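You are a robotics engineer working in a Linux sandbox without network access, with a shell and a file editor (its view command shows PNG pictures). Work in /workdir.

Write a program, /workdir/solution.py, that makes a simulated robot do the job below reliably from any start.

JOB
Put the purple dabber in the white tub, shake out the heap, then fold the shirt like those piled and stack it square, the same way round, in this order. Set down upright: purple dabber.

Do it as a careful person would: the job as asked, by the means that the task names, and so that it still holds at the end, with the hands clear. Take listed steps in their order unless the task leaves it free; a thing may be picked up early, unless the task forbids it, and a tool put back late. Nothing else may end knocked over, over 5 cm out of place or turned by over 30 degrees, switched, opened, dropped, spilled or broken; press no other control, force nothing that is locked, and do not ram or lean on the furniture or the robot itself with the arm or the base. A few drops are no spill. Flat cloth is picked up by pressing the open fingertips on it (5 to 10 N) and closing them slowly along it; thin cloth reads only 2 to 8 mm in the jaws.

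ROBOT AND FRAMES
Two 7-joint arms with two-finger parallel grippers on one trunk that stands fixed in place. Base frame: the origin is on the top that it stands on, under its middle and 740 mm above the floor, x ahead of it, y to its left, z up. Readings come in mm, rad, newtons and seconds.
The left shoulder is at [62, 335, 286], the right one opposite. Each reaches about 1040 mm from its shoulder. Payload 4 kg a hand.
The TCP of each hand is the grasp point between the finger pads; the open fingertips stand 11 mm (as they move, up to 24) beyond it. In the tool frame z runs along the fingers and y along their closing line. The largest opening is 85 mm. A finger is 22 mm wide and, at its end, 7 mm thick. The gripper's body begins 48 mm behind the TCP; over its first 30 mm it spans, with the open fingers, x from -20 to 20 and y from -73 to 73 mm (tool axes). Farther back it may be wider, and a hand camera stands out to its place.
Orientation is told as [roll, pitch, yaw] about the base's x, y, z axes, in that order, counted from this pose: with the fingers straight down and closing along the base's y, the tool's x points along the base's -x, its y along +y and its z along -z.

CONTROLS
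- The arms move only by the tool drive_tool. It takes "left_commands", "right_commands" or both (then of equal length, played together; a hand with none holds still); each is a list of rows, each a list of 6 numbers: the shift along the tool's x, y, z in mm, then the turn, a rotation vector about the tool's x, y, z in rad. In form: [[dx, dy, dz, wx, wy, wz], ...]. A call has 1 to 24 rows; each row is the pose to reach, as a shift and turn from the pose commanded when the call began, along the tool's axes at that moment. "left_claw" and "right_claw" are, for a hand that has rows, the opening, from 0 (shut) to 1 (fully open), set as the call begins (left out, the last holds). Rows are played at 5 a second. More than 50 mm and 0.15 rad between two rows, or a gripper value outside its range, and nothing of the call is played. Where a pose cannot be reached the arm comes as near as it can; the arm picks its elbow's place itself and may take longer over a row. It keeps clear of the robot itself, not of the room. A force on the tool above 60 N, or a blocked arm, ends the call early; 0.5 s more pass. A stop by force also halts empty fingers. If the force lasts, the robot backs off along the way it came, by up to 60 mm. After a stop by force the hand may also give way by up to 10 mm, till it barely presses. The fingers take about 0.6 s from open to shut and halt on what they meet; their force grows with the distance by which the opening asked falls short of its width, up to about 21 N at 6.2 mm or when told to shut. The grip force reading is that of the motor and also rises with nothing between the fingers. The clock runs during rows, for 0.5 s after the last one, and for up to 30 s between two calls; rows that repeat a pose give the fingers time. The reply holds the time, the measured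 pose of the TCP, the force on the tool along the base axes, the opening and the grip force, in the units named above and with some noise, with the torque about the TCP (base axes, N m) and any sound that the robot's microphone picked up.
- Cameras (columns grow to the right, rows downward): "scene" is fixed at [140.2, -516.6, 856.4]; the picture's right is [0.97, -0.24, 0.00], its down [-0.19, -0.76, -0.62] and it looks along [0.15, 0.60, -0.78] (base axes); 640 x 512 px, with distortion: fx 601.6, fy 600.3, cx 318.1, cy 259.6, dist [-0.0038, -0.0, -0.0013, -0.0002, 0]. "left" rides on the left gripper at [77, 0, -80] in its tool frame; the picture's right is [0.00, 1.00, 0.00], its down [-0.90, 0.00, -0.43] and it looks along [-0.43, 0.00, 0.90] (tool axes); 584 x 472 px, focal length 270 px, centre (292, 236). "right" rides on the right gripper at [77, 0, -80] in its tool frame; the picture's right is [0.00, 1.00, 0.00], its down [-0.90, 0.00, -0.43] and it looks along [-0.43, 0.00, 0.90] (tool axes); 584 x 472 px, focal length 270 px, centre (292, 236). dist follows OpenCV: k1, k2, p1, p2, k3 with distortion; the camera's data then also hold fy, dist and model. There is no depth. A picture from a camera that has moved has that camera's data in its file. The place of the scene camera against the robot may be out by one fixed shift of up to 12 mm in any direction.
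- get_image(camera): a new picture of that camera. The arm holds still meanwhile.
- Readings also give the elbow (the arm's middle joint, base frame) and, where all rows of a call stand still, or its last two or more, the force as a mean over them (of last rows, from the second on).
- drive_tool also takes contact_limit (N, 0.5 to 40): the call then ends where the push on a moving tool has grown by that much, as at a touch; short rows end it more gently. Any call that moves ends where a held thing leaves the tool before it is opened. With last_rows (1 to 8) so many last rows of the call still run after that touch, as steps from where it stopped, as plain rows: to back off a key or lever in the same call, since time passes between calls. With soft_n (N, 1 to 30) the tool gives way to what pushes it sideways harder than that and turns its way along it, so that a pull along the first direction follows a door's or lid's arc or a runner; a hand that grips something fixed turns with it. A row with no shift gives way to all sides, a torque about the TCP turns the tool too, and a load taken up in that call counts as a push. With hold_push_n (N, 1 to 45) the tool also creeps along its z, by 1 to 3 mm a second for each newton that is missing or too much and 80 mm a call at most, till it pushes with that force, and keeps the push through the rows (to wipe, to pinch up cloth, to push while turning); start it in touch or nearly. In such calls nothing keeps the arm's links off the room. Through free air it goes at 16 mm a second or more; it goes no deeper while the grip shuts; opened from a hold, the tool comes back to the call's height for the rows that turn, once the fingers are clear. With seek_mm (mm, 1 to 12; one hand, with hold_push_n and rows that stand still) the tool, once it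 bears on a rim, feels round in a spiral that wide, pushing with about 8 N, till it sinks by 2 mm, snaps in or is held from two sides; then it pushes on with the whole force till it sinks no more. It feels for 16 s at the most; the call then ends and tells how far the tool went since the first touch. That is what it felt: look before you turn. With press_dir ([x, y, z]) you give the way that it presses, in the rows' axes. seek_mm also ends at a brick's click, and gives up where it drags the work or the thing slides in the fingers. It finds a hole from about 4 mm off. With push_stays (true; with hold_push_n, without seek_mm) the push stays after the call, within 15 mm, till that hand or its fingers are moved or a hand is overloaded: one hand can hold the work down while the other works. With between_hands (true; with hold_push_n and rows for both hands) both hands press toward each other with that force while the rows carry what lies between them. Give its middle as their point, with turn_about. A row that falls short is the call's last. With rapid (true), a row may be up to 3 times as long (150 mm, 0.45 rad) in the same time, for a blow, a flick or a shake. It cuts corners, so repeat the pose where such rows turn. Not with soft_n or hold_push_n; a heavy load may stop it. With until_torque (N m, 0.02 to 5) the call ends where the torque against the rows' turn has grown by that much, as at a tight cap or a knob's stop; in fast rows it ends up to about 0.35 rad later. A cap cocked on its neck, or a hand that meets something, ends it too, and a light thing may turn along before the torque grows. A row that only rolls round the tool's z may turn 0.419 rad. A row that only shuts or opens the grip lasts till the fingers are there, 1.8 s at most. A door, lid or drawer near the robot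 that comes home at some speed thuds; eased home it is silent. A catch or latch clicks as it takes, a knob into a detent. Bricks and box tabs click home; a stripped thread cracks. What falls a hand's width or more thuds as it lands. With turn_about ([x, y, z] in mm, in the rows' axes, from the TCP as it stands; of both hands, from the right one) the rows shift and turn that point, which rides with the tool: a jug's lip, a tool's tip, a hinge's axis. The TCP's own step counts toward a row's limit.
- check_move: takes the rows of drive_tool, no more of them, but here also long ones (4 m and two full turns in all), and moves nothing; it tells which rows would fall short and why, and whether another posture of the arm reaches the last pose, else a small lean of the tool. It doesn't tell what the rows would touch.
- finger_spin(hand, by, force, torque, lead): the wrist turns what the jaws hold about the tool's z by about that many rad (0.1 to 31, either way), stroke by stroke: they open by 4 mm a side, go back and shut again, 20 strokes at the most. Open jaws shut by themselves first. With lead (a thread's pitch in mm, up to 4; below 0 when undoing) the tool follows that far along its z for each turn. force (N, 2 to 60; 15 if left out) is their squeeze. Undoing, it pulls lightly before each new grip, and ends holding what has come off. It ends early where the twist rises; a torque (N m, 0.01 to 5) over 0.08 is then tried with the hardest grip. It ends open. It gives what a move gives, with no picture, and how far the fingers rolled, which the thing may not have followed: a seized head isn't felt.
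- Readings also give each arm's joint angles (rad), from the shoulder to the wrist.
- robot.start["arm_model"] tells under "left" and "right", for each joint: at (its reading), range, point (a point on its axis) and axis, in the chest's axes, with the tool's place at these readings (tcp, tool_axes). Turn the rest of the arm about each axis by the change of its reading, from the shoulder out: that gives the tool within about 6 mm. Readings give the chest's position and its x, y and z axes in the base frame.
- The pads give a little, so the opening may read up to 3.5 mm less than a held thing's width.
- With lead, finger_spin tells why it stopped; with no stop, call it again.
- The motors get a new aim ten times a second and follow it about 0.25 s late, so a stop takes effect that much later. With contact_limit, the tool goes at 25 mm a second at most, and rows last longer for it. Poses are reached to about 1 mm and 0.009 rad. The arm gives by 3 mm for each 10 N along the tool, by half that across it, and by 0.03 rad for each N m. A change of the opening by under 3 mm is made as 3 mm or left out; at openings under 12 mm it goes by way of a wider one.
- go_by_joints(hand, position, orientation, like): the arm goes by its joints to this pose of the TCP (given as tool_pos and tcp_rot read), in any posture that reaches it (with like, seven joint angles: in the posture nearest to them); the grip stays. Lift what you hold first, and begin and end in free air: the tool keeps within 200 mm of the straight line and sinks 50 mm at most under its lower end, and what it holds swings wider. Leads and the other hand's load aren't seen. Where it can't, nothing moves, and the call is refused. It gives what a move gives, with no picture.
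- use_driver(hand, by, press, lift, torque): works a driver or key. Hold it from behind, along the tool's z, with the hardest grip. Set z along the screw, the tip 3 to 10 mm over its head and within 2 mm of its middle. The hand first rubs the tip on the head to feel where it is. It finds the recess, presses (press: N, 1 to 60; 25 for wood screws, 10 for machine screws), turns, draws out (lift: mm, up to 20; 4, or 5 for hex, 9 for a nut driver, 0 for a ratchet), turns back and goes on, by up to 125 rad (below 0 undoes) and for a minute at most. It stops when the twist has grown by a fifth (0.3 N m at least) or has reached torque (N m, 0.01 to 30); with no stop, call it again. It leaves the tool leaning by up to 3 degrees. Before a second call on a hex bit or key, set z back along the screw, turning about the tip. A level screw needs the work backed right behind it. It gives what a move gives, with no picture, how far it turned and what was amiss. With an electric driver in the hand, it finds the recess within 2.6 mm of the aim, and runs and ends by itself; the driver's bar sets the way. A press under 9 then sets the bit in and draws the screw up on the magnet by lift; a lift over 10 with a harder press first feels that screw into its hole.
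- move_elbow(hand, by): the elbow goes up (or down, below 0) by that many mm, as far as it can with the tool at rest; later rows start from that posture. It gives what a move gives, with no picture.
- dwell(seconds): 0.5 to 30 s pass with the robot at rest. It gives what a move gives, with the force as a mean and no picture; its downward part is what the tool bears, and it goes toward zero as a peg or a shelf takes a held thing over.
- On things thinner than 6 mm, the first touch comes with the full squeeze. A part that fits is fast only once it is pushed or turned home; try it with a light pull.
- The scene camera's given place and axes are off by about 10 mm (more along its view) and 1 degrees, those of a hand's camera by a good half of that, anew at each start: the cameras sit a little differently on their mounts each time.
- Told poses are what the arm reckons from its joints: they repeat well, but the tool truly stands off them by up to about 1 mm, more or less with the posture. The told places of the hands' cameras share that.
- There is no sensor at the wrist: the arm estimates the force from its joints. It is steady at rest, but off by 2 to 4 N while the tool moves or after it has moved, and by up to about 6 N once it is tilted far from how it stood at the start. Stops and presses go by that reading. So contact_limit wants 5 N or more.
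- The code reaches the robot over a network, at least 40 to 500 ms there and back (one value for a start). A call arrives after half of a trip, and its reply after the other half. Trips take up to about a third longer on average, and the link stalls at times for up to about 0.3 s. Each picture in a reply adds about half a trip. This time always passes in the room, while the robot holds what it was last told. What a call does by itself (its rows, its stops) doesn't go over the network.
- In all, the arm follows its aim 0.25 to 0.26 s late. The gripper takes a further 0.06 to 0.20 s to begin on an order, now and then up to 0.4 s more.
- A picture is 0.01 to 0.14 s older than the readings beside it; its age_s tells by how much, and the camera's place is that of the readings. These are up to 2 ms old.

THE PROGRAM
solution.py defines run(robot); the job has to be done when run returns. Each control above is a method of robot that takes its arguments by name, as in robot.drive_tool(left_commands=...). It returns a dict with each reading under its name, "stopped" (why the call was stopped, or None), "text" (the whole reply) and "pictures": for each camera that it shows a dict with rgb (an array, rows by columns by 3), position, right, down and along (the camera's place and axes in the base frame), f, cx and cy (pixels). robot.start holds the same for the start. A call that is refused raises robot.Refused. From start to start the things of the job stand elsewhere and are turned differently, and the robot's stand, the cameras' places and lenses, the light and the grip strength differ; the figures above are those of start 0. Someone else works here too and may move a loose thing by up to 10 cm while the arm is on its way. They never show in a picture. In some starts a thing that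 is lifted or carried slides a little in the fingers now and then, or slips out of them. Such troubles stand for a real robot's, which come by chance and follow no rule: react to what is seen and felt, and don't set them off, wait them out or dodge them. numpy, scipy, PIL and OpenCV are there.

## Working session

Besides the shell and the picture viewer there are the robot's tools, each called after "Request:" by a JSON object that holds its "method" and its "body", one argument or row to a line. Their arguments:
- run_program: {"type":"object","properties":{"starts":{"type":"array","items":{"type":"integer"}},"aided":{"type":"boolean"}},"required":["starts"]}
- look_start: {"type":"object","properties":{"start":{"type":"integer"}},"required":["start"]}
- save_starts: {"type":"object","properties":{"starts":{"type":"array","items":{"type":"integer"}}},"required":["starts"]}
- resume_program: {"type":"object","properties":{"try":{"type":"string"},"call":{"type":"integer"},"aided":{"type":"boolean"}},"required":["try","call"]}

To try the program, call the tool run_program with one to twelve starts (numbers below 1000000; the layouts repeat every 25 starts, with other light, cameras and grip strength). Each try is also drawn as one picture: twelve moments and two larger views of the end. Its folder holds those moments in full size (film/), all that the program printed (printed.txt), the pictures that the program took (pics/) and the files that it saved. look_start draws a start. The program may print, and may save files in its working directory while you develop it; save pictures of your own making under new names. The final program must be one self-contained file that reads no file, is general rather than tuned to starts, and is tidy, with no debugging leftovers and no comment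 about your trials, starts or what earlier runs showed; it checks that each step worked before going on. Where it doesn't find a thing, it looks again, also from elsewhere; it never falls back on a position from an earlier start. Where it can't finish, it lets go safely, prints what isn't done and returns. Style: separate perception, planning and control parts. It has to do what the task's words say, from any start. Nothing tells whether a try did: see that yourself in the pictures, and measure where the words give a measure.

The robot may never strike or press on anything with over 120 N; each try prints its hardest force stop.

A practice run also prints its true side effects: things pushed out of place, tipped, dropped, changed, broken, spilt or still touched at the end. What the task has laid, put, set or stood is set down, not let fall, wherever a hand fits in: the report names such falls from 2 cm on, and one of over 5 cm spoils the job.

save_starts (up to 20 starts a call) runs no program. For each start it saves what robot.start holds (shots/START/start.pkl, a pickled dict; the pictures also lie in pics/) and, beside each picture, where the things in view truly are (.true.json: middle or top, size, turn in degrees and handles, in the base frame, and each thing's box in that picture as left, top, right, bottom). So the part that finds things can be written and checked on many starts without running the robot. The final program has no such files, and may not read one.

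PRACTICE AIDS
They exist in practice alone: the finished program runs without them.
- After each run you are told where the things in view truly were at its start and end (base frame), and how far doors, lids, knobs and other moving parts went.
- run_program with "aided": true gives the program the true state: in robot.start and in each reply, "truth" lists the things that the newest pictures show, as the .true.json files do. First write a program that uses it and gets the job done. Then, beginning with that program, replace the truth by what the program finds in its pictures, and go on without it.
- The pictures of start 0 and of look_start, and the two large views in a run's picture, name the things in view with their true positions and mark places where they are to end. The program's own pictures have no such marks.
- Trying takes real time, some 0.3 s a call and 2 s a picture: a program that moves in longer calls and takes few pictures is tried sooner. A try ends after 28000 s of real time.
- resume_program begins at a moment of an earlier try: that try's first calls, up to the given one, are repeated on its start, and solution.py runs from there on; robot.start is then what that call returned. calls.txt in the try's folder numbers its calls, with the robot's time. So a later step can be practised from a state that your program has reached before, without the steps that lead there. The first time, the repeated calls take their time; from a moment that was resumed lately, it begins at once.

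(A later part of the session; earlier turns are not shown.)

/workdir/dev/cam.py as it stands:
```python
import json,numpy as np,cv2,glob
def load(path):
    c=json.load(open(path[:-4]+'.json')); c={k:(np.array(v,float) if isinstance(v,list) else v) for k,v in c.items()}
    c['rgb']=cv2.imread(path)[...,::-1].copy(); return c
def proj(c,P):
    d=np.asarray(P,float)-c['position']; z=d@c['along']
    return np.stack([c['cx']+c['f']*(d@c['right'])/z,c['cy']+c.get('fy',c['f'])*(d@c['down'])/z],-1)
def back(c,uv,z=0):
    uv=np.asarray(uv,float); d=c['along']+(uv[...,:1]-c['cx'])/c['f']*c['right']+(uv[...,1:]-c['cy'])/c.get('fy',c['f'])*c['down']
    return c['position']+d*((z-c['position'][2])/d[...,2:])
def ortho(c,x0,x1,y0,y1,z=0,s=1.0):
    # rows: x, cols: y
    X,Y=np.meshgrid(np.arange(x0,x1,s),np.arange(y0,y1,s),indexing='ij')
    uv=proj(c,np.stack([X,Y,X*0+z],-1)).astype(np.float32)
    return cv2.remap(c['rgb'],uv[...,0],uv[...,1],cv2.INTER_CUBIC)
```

Request:
{"method": "run_program", "body": {
  "starts": [214,223,224,225,226,227,228,229,230,231,232,233],
  "aided": false
}}

```text
start 214: the program ran to its end; ended at 358 s after 131 calls; force stops 0; side effects: none; picture: runs/049_start214/film.png
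truly, at the start (base frame, mm): purple dabber middle [346.0, 246.0, 25.0], turned 56.0 degrees; dabber tub top [329.0, -282.0, 4.0], turned 59.0 degrees; yellow painting shirt middle [106.0, -153.0, 32.0], its own corners (two of the hem, then the upper outer ends) [[105.0, -104.0, 1.0], [127.0, -166.0, 1.0], [153.0, -228.0, 1.0], [47.0, -110.0, 1.0]], the middle of its top edge [127.0, -189.0, 34.0], 19% lying open; orange dabber middle [319.0, -240.0, 29.0], turned 59.0 degrees; white tub middle [329.0, -282.0, 20.0], turned 59.0 degrees
truly, at the end (base frame, mm): purple dabber middle [332.0, -301.0, 29.0], turned 39.0 degrees; dabber tub top [330.0, -282.0, 4.0], turned 59.0 degrees; yellow painting shirt middle [292.0, 459.0, 58.0], its own corners (two of the hem, then the upper outer ends) [[218.0, 449.0, 49.0], [241.0, 498.0, 64.0], [282.0, 453.0, 56.0], [264.0, 480.0, 46.0]], the middle of its top edge [173.0, 468.0, 47.0], 28% lying open; orange dabber middle [319.0, -240.0, 29.0], turned 59.0 degrees; white tub middle [330.0, -282.0, 20.0], turned 59.0 degrees; folded blue painting shirt middle [282.0, 447.0, 35.0], turned 84.0 degrees; folded red painting shirt middle [276.0, 451.0, 14.0], turned 83.0 degrees

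start 223: the program ran to its end; ended at 312 s after 113 calls; force stops 0; side effects: none; picture: runs/049_start223/film.png
truly, at the start (base frame, mm): purple dabber middle [432.0, 244.0, 25.0], turned 87.0 degrees; dabber tub top [332.0, -339.0, 4.0], turned 75.0 degrees; yellow painting shirt middle [204.0, -205.0, 32.0], its own corners (two of the hem, then the upper outer ends) [[214.0, -157.0, 1.0], [221.0, -223.0, 1.0], [233.0, -288.0, 1.0], [156.0, -150.0, 1.0]], the middle of its top edge [217.0, -245.0, 34.0], 19% lying open; white tub middle [332.0, -339.0, 20.0], turned 75.0 degrees; orange dabber middle [310.0, -301.0, 29.0], turned 75.0 degrees
truly, at the end (base frame, mm): purple dabber middle [344.0, -354.0, 29.0], turned 58.0 degrees; dabber tub top [332.0, -339.0, 4.0], turned 75.0 degrees; yellow painting shirt middle [383.0, 434.0, 60.0], its own corners (two of the hem, then the upper outer ends) [[299.0, 392.0, 50.0], [294.0, 424.0, 47.0], [376.0, 412.0, 47.0], [362.0, 436.0, 72.0]], the middle of its top edge [272.0, 420.0, 53.0], 27% lying open; orange dabber middle [310.0, -301.0, 29.0], turned 75.0 degrees; folded blue painting shirt middle [377.0, 433.0, 35.0], turned 103.0 degrees; white tub middle [332.0, -339.0, 20.0], turned 75.0 degrees; shirt tray middle [374.0, 431.0, 7.0], turned 102.0 degrees

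start 224: the program ran to its end; ended at 311 s after 115 calls; force stops 0; side effects: none; picture: runs/049_start224/film.png
truly, at the start (base frame, mm): purple dabber middle [435.0, 268.0, 25.0], turned 118.0 degrees; dabber tub top [432.0, -250.0, 4.0], turned 96.0 degrees; yellow painting shirt middle [242.0, -34.0, 32.0], its own corners (two of the hem, then the upper outer ends) [[254.0, 13.0, 1.0], [259.0, -52.0, 1.0], [268.0, -118.0, 1.0], [196.0, 22.0, 1.0]], the middle of its top edge [254.0, -74.0, 34.0], 19% lying open; orange dabber middle [397.0, -222.0, 29.0], turned 96.0 degrees; white tub middle [432.0, -250.0, 20.0], turned 96.0 degrees; folded blue painting shirt middle [337.0, 463.0, 35.0], turned 102.0 degrees; folded red painting shirt middle [330.0, 455.0, 14.0], turned 101.0 degrees
truly, at the end (base frame, mm): purple dabber middle [445.0, -261.0, 29.0], turned 94.0 degrees; dabber tub top [432.0, -250.0, 4.0], turned 96.0 degrees; yellow painting shirt middle [334.0, 465.0, 58.0], its own corners (two of the hem, then the upper outer ends) [[259.0, 434.0, 53.0], [253.0, 465.0, 47.0], [328.0, 453.0, 48.0], [307.0, 483.0, 66.0]], the middle of its top edge [223.0, 444.0, 45.0], 28% lying open; orange dabber middle [397.0, -222.0, 29.0], turned 96.0 degrees; white tub middle [432.0, -250.0, 20.0], turned 96.0 degrees; folded blue painting shirt middle [337.0, 463.0, 35.0], turned 102.0 degrees; folded red painting shirt middle [330.0, 455.0, 14.0], turned 101.0 degrees

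start 225: the program ran to its end; ended at 319 s after 117 calls; force stops 0; side effects: none; picture: runs/049_start225/film.png
truly, at the start (base frame, mm): purple dabber middle [426.0, 232.0, 25.0], turned 113.0 degrees; dabber tub top [441.0, -231.0, 4.0], turned 102.0 degrees; yellow painting shirt middle [246.0, -223.0, 32.0], its own corners (two of the hem, then the upper outer ends) [[242.0, -174.0, 1.0], [267.0, -235.0, 1.0], [298.0, -294.0, 1.0], [184.0, -185.0, 1.0]], the middle of its top edge [270.0, -257.0, 34.0], 19% lying open; orange dabber middle [405.0, -207.0, 29.0], turned 102.0 degrees; white tub middle [441.0, -231.0, 20.0], turned 102.0 degrees
truly, at the end (base frame, mm): purple dabber middle [449.0, -240.0, 29.0], turned 96.0 degrees; dabber tub top [441.0, -231.0, 4.0], turned 102.0 degrees; yellow painting shirt middle [302.0, 426.0, 56.0], its own corners (two of the hem, then the upper outer ends) [[223.0, 380.0, 47.0], [214.0, 442.0, 47.0], [278.0, 409.0, 46.0], [263.0, 451.0, 57.0]], the middle of its top edge [195.0, 383.0, 44.0], 31% lying open; orange dabber middle [405.0, -207.0, 29.0], turned 102.0 degrees; white tub middle [441.0, -231.0, 20.0], turned 102.0 degrees; folded blue painting shirt middle [301.0, 433.0, 35.0], turned 107.0 degrees; folded red painting shirt middle [294.0, 428.0, 14.0], turned 106.0 degrees; shirt tray middle [298.0, 430.0, 7.0], turned 107.0 degrees

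start 226: the program ran to its end; ended at 233 s after 104 calls; force stops 0; side effects: none; picture: runs/049_start226/film.png
truly, at the start (base frame, mm): purple dabber middle [442.0, 99.0, 25.0], turned 70.0 degrees; dabber tub top [460.0, -304.0, 4.0], turned 111.0 degrees; yellow painting shirt middle [232.0, -318.0, 32.0], its own corners (two of the hem, then the upper outer ends) [[254.0, -274.0, 1.0], [244.0, -339.0, 1.0], [238.0, -405.0, 1.0], [199.0, -252.0, 1.0]], the middle of its top edge [234.0, -359.0, 34.0], 19% lying open; orange dabber middle [420.0, -286.0, 29.0], turned 111.0 degrees; white tub middle [460.0, -304.0, 20.0], turned 111.0 degrees
truly, at the end (base frame, mm): purple dabber middle [476.0, -311.0, 29.0], turned 62.0 degrees; dabber tub top [460.0, -304.0, 4.0], turned 111.0 degrees; yellow painting shirt middle [372.0, 310.0, 58.0], its own corners (two of the hem, then the upper outer ends) [[291.0, 317.0, 47.0], [289.0, 355.0, 50.0], [353.0, 300.0, 66.0], [344.0, 280.0, 46.0]], the middle of its top edge [259.0, 299.0, 45.0], 28% lying open; folded blue painting shirt middle [372.0, 306.0, 35.0], turned 90.0 degrees; orange dabber middle [420.0, -286.0, 29.0], turned 111.0 degrees; folded red painting shirt middle [366.0, 306.0, 14.0], turned 89.0 degrees; white tub middle [460.0, -304.0, 20.0], turned 111.0 degrees; shirt tray middle [369.0, 304.0, 7.0], turned 89.0 degrees

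start 227: the program ran to its end; ended at 309 s after 116 calls; force stops 0; side effects: none; picture: runs/049_start227/film.png
truly, at the start (base frame, mm): purple dabber middle [435.0, 204.0, 25.0], turned 84.0 degrees; dabber tub top [386.0, -290.0, 4.0], turned 96.0 degrees; yellow painting shirt middle [204.0, -195.0, 32.0], its own corners (two of the hem, then the upper outer ends) [[222.0, -150.0, 1.0], [217.0, -215.0, 1.0], [217.0, -282.0, 1.0], [166.0, -132.0, 1.0]], the middle of its top edge [209.0, -236.0, 34.0], 19% lying open; orange dabber middle [352.0, -263.0, 29.0], turned 96.0 degrees; white tub middle [386.0, -290.0, 20.0], turned 96.0 degrees
truly, at the end (base frame, mm): purple dabber middle [400.0, -302.0, 29.0], turned 62.0 degrees; dabber tub top [386.0, -290.0, 4.0], turned 96.0 degrees; yellow painting shirt middle [322.0, 410.0, 58.0], its own corners (two of the hem, then the upper outer ends) [[235.0, 356.0, 47.0], [244.0, 387.0, 48.0], [325.0, 349.0, 46.0], [305.0, 400.0, 58.0]], the middle of its top edge [207.0, 404.0, 60.0], 27% lying open; orange dabber middle [352.0, -263.0, 29.0], turned 96.0 degrees; folded blue painting shirt middle [321.0, 409.0, 35.0], turned 103.0 degrees; white tub middle [386.0, -290.0, 20.0], turned 96.0 degrees; folded red painting shirt middle [314.0, 401.0, 14.0], turned 102.0 degrees; shirt tray middle [318.0, 407.0, 7.0], turned 103.0 degrees

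start 228: the program ran to its end; ended at 328 s after 119 calls; force stops 0; side effects: none; picture: runs/049_start228/film.png
truly, at the start (base frame, mm): purple dabber middle [463.0, 230.0, 25.0], turned 85.0 degrees; dabber tub top [454.0, -260.0, 4.0], turned 120.0 degrees; yellow painting shirt middle [197.0, -120.0, 32.0], its own corners (two of the hem, then the upper outer ends) [[225.0, -80.0, 1.0], [207.0, -143.0, 1.0], [193.0, -208.0, 1.0], [173.0, -51.0, 1.0]], the middle of its top edge [194.0, -162.0, 34.0], 19% lying open; orange dabber middle [412.0, -248.0, 29.0], turned 120.0 degrees; white tub middle [454.0, -260.0, 20.0], turned 120.0 degrees
truly, at the end (base frame, mm): purple dabber middle [469.0, -262.0, 29.0], turned 85.0 degrees; dabber tub top [454.0, -260.0, 4.0], turned 120.0 degrees; yellow painting shirt middle [397.0, 395.0, 56.0], its own corners (two of the hem, then the upper outer ends) [[297.0, 366.0, 47.0], [323.0, 412.0, 47.0], [387.0, 357.0, 47.0], [365.0, 409.0, 57.0]], the middle of its top edge [285.0, 405.0, 49.0], 30% lying open; folded blue painting shirt middle [385.0, 395.0, 35.0], turned 88.0 degrees; orange dabber middle [412.0, -248.0, 29.0], turned 120.0 degrees; white tub middle [454.0, -260.0, 20.0], turned 120.0 degrees; folded red painting shirt middle [379.0, 396.0, 14.0], turned 88.0 degrees; shirt tray middle [382.0, 394.0, 7.0], turned 88.0 degrees

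start 229: the program ran to its end; ended at 272 s after 112 calls; force stops 0; side effects: none; picture: runs/049_start229/film.png
truly, at the start (base frame, mm): purple dabber middle [434.0, -284.0, 25.0], turned 106.0 degrees; dabber tub top [446.0, -738.0, 4.0], turned 68.0 degrees; yellow painting shirt middle [229.0, -641.0, 32.0], its own corners (two of the hem, then the upper outer ends) [[246.0, -595.0, 1.0], [243.0, -661.0, 1.0], [244.0, -727.0, 1.0], [189.0, -579.0, 1.0]], the middle of its top edge [235.0, -682.0, 34.0], 19% lying open; folded blue painting shirt middle [348.0, -67.0, 35.0], turned 117.0 degrees; folded red painting shirt middle [343.0, -66.0, 14.0], turned 116.0 degrees; shirt tray middle [346.0, -70.0, 7.0], turned 116.0 degrees; orange dabber middle [429.0, -697.0, 29.0], turned 68.0 degrees; white tub middle [446.0, -738.0, 20.0], turned 68.0 degrees
truly, at the end (base frame, mm): purple dabber middle [449.0, -750.0, 29.0], turned 68.0 degrees; dabber tub top [446.0, -738.0, 4.0], turned 68.0 degrees; yellow painting shirt middle [357.0, -66.0, 57.0], its own corners (two of the hem, then the upper outer ends) [[275.0, -132.0, 47.0], [271.0, -91.0, 47.0], [366.0, -78.0, 49.0], [328.0, -49.0, 55.0]], the middle of its top edge [258.0, -112.0, 53.0], 29% lying open

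start 230: the program ran to its end; ended at 282 s after 118 calls; force stops 0; side effects: none; picture: runs/049_start230/film.png
truly, at the start (base frame, mm): purple dabber middle [441.0, 229.0, 25.0], turned 95.0 degrees; dabber tub top [449.0, -309.0, 4.0], turned 114.0 degrees; yellow painting shirt middle [204.0, -189.0, 32.0], its own corners (two of the hem, then the upper outer ends) [[228.0, -147.0, 1.0], [215.0, -211.0, 1.0], [207.0, -278.0, 1.0], [174.0, -123.0, 1.0]], the middle of its top edge [204.0, -231.0, 34.0], 19% lying open; white tub middle [449.0, -309.0, 20.0], turned 114.0 degrees; orange dabber middle [408.0, -293.0, 29.0], turned 114.0 degrees
truly, at the end (base frame, mm): purple dabber middle [463.0, -314.0, 29.0], turned 89.0 degrees; dabber tub top [449.0, -309.0, 4.0], turned 114.0 degrees; yellow painting shirt middle [322.0, 398.0, 58.0], its own corners (two of the hem, then the upper outer ends) [[241.0, 388.0, 47.0], [242.0, 431.0, 47.0], [314.0, 370.0, 60.0], [288.0, 391.0, 46.0]], the middle of its top edge [206.0, 399.0, 54.0], 28% lying open; orange dabber middle [408.0, -293.0, 29.0], turned 114.0 degrees; folded blue painting shirt middle [319.0, 386.0, 35.0], turned 89.0 degrees; white tub middle [449.0, -309.0, 20.0], turned 114.0 degrees; folded red painting shirt middle [312.0, 387.0, 14.0], turned 88.0 degrees; shirt tray middle [316.0, 385.0, 7.0], turned 88.0 degrees

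start 231: the program ran to its end; ended at 271 s after 108 calls; force stops 0; side effects: none; picture: runs/049_start231/film.png
truly, at the start (base frame, mm): purple dabber middle [460.0, 211.0, 25.0], turned 72.0 degrees; dabber tub top [423.0, -320.0, 4.0], turned 58.0 degrees; yellow painting shirt middle [253.0, -206.0, 32.0], its own corners (two of the hem, then the upper outer ends) [[285.0, -169.0, 1.0], [259.0, -230.0, 1.0], [237.0, -293.0, 1.0], [237.0, -135.0, 1.0]], the middle of its top edge [245.0, -247.0, 34.0], 19% lying open; orange dabber middle [413.0, -277.0, 29.0], turned 58.0 degrees; white tub middle [423.0, -320.0, 20.0], turned 58.0 degrees
truly, at the end (base frame, mm): purple dabber middle [425.0, -334.0, 29.0], turned 40.0 degrees; dabber tub top [423.0, -320.0, 4.0], turned 58.0 degrees; yellow painting shirt middle [345.0, 409.0, 59.0], its own corners (two of the hem, then the upper outer ends) [[262.0, 380.0, 53.0], [261.0, 424.0, 47.0], [321.0, 395.0, 50.0], [337.0, 415.0, 57.0]], the middle of its top edge [238.0, 391.0, 47.0], 28% lying open; orange dabber middle [413.0, -277.0, 29.0], turned 58.0 degrees; folded blue painting shirt middle [342.0, 412.0, 35.0], turned 96.0 degrees; white tub middle [423.0, -320.0, 20.0], turned 58.0 degrees; folded red painting shirt middle [333.0, 406.0, 14.0], turned 95.0 degrees; shirt tray middle [339.0, 410.0, 7.0], turned 96.0 degrees

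start 232: the program ran to its end; ended at 625 s after 289 calls; force stops 0; side effects: none; picture: runs/049_start232/film.png
truly, at the start (base frame, mm): purple dabber middle [359.0, 256.0, 25.0], turned 73.0 degrees; dabber tub top [396.0, -224.0, 4.0], turned 78.0 degrees; yellow painting shirt middle [165.0, -172.0, 32.0], its own corners (two of the hem, then the upper outer ends) [[169.0, -123.0, 1.0], [184.0, -187.0, 1.0], [204.0, -251.0, 1.0], [110.0, -123.0, 1.0]], the middle of its top edge [183.0, -209.0, 34.0], 19% lying open; white tub middle [396.0, -224.0, 20.0], turned 78.0 degrees; orange dabber middle [373.0, -187.0, 29.0], turned 78.0 degrees
truly, at the end (base frame, mm): purple dabber middle [403.0, -234.0, 29.0], turned 45.0 degrees; dabber tub top [396.0, -224.0, 4.0], turned 78.0 degrees; yellow painting shirt middle [291.0, 475.0, 60.0], its own corners (two of the hem, then the upper outer ends) [[211.0, 463.0, 51.0], [214.0, 499.0, 47.0], [290.0, 466.0, 47.0], [263.0, 506.0, 60.0]], the middle of its top edge [178.0, 491.0, 47.0], 28% lying open; orange dabber middle [373.0, -187.0, 29.0], turned 78.0 degrees; white tub middle [396.0, -224.0, 20.0], turned 78.0 degrees; folded blue painting shirt middle [285.0, 476.0, 35.0], turned 82.0 degrees

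start 233: the program ran to its end; ended at 313 s after 131 calls; force stops 0; side effects: none; picture: runs/049_start233/film.png
truly, at the start (base frame, mm): purple dabber middle [358.0, 264.0, 25.0], turned 109.0 degrees; dabber tub top [368.0, -261.0, 4.0], turned 105.0 degrees; yellow painting shirt middle [165.0, -126.0, 32.0], its own corners (two of the hem, then the upper outer ends) [[183.0, -80.0, 1.0], [179.0, -146.0, 1.0], [179.0, -213.0, 1.0], [126.0, -64.0, 1.0]], the middle of its top edge [171.0, -167.0, 34.0], 19% lying open; white tub middle [368.0, -261.0, 20.0], turned 105.0 degrees; orange dabber middle [330.0, -239.0, 29.0], turned 105.0 degrees
truly, at the end (base frame, mm): purple dabber middle [380.0, -268.0, 29.0], turned 98.0 degrees; dabber tub top [368.0, -261.0, 4.0], turned 105.0 degrees; yellow painting shirt middle [302.0, 455.0, 57.0], its own corners (two of the hem, then the upper outer ends) [[206.0, 434.0, 52.0], [233.0, 497.0, 47.0], [297.0, 442.0, 47.0], [271.0, 463.0, 62.0]], the middle of its top edge [190.0, 476.0, 52.0], 30% lying open; orange dabber middle [330.0, -239.0, 29.0], turned 105.0 degrees; white tub middle [368.0, -261.0, 20.0], turned 105.0 degrees; folded blue painting shirt middle [292.0, 460.0, 35.0], turned 83.0 degrees; folded red painting shirt middle [286.0, 466.0, 14.0], turned 82.0 degrees
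```

```bash
cd /workdir; cmp solution.py final_v10.py && echo same; cd dev; python3 fin2.py 049 214:282,447,84 223:377,433,103 224:337,463,102 225:301,433,107 226:372,306,90 227:321,409,103 228:385,395,88 229:348,-67,117 230:319,386,89 231:342,412,96 232:285,476,82 233:292,460,83
```

```text
same
214 size [227. 196.] edges beyond pile [-2.  1. -7. 14.] sticks out [9. 1. 1. 4.]
223 size [226. 190.] edges beyond pile [-3.  1.  3. -2.] sticks out [4. 1. 1. 3.]
224 size [233. 192.] edges beyond pile [10. -5. -3.  6.] sticks out [6. 1. 2. 2.]
225 size [226. 205.] edges beyond pile [  8. -11.  10.   6.] sticks out [8. 1. 1. 1.]
226 size [226. 184.] edges beyond pile [ 0. -4. -5.  0.] sticks out [6. 2. 1. 1.]
227 size [225. 186.] edges beyond pile [ 3. -7.  2. -5.] sticks out [8. 1. 1. 1.]
228 size [219. 205.] edges beyond pile [-10.  -0.   6.   9.] sticks out [6. 2. 1. 1.]
229 size [216. 201.] edges beyond pile [-5. -7.  7.  5.] sticks out [9. 2. 0. 5.]
230 size [225. 183.] edges beyond pile [  5.  -9. -10.   4.] sticks out [4. 2. 1. 4.]
231 size [224. 199.] edges beyond pile [-3. -2.  8.  2.] sticks out [6. 3. 1. 1.]
232 size [218. 198.] edges beyond pile [-5. -6.  9. -1.] sticks out [9. 4. 2. 4.]
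233 size [224. 207.] edges beyond pile [-5.  0.  8. 10.] sticks out [7. 5. 1. 2.]
```

```bash
cd /workdir/runs; for d in 049_*; do echo $d $(ls $d/pics/*.png | wc -l) $(wc -l < $d/calls.txt) $(wc -c < $d/printed.txt); done
```

```text
049_start214 20 130 0
049_start223 17 113 0
049_start224 17 115 0
049_start225 17 117 0
049_start226 17 104 0
049_start227 17 116 0
049_start228 17 119 0
049_start229 17 112 0
049_start230 20 118 0
049_start231 17 108 0
049_start232 27 289 0
049_start233 20 131 0
```

View /workdir/viz/t.png

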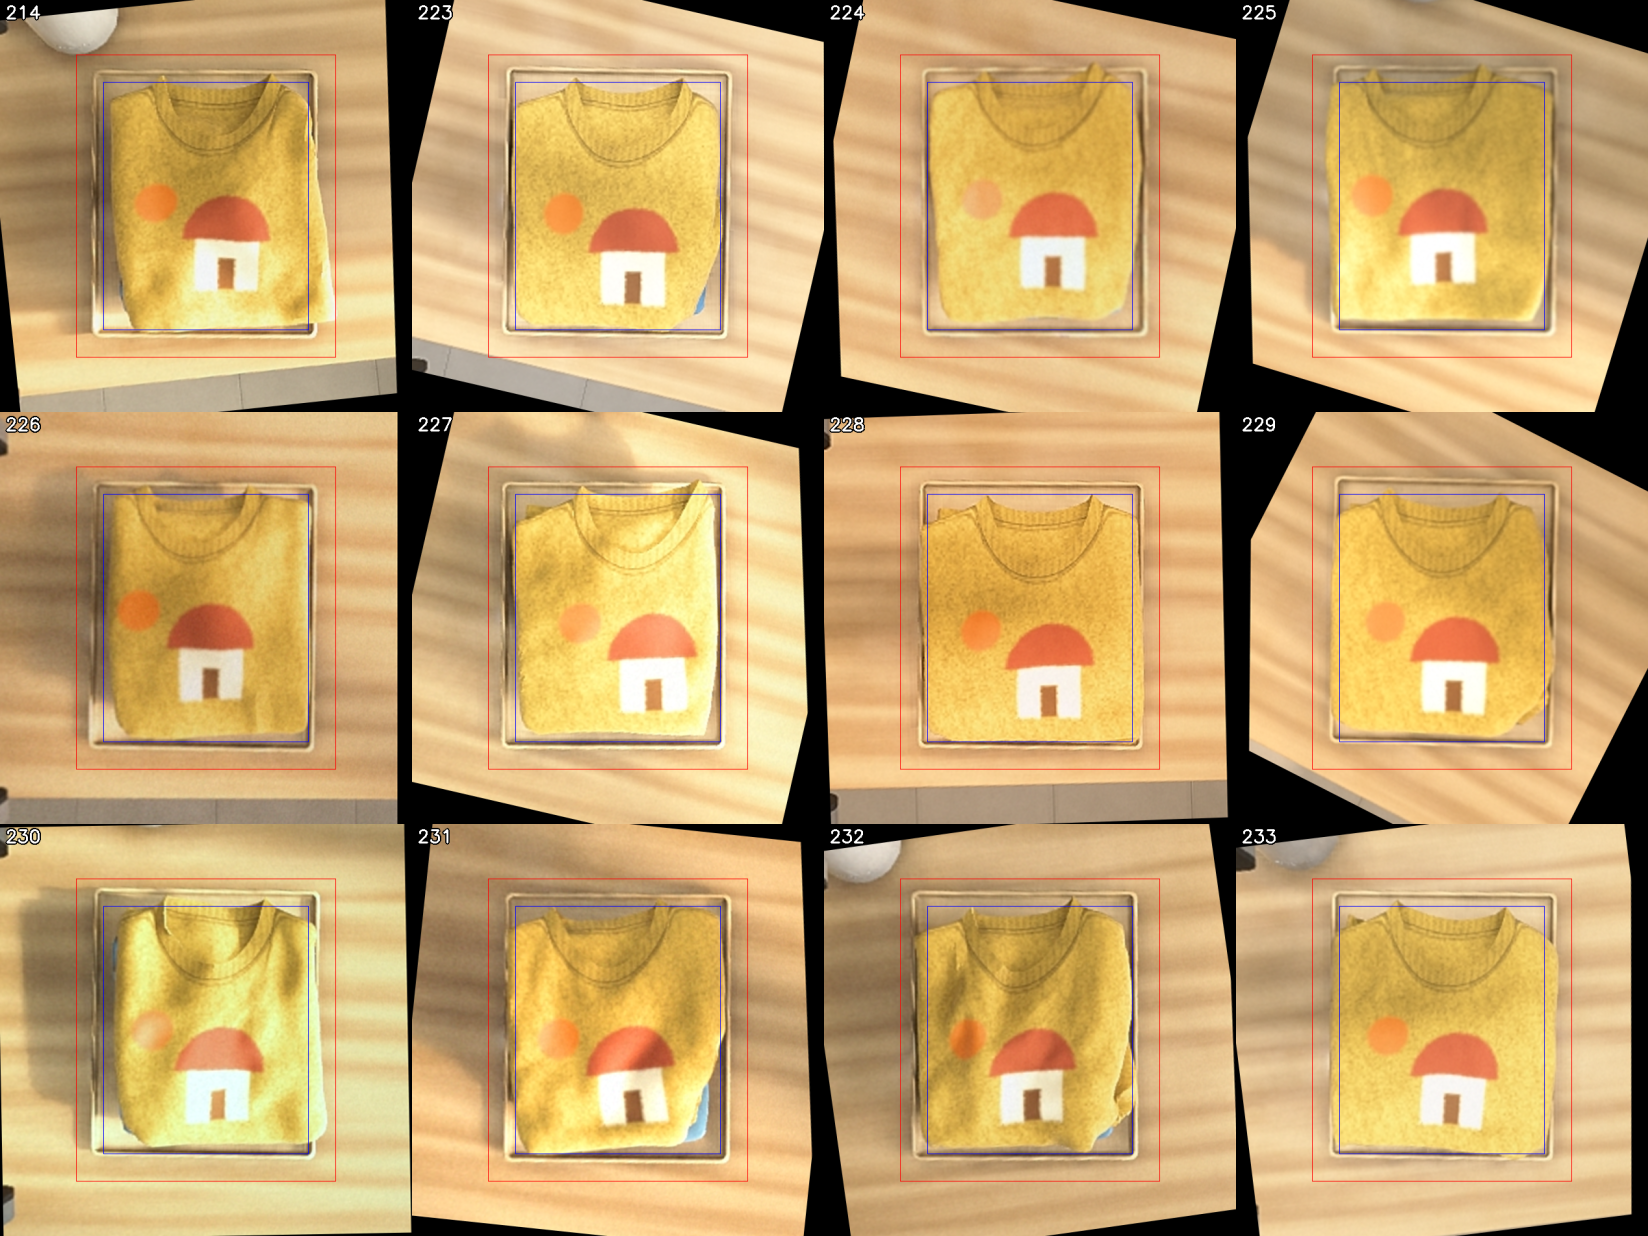

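```bash
cd /workdir/runs; for s in 214 230 232 233 223; do echo == $s; ls 049_start$s; ls 049_start$s/pics/*.png | xargs -n1 basename | tr '\n' ' '; echo; done
```

```text
== 214
calls.txt
film
film.png
pics
printed.txt
solution.py
000_left.png 000_right.png 000_scene.png 005_left.png 006_right.png 009_right.png 015_right.png 018_right.png 024_right.png 027_left.png 032_right.png 039_right.png 046_right.png 069_left.png 096_right.png 117_right.png 133_left.png 135_right.png 159_left.png 162_right.png 
== 230
calls.txt
film
film.png
pics
printed.txt
solution.py
000_left.png 000_right.png 000_scene.png 005_left.png 006_right.png 009_right.png 013_right.png 016_right.png 022_right.png 026_right.png 029_right.png 036_right.png 042_right.png 046_left.png 076_left.png 095_left.png 114_left.png 120_left.png 144_left.png 147_right.png 
== 232
calls.txt
film
film.png
pics
printed.txt
solution.py
000_left.png 000_right.png 000_scene.png 005_left.png 006_right.png 008_right.png 013_right.png 017_left.png 024_left.png 032_right.png 035_left.png 064_left.png 084_left.png 110_left.png 114_right.png 136_left.png 139_left.png 163_left.png 191_right.png 215_right.png 240_right.png 264_left.png 283_right.png 306_left.png 309_right.png 329_left.png 332_right.png 
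== 233
calls.txt
film
film.png
pics
printed.txt
solution.py
000_left.png 000_right.png 000_scene.png 005_left.png 006_right.png 011_left.png 017_right.png 019_right.png 027_left.png 034_right.png 036_right.png 043_right.png 051_left.png 053_left.png 086_left.png 108_right.png 131_left.png 133_right.png 158_left.png 161_right.png 
== 223
calls.txt
film
film.png
pics
printed.txt
solution.py
000_left.png 000_right.png 000_scene.png 005_left.png 006_right.png 010_right.png 016_right.png 019_right.png 028_right.png 034_right.png 037_right.png 066_left.png 086_left.png 111_left.png 115_left.png 139_left.png 142_right.png 
```

```bash
cd /workdir; cat > dev/sheet.py <<'E'
import sys,glob,os,cv2,numpy as np
d=sys.argv[1]; lo=int(sys.argv[2]); hi=int(sys.argv[3]); out=sys.argv[4]
fs=[f for f in sorted(glob.glob(d+'/pics/*.png')) if lo<=int(os.path.basename(f)[:3])<=hi]
ims=[]
for f in fs:
    im=cv2.resize(cv2.imread(f),(400,323)); cv2.putText(im,os.path.basename(f)[:-4],(5,20),0,.6,(0,0,0),3); cv2.putText(im,os.path.basename(f)[:-4],(5,20),0,.6,(255,255,255),1); ims.append(im)
while len(ims)%4: ims.append(np.zeros_like(ims[0]))
cv2.imwrite(out,np.vstack([np.hstack(ims[i:i+4]) for i in range(0,len(ims),4)]))
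E
python3 dev/sheet.py runs/049_start232 30 400 viz/s232.png
python3 dev/sheet.py runs/049_start214 5 70 viz/s214.png
python3 dev/sheet.py runs/049_start230 5 77 viz/s230.png
python3 dev/sheet.py runs/049_start233 5 87 viz/s233.png
```

```text
(no output)
```

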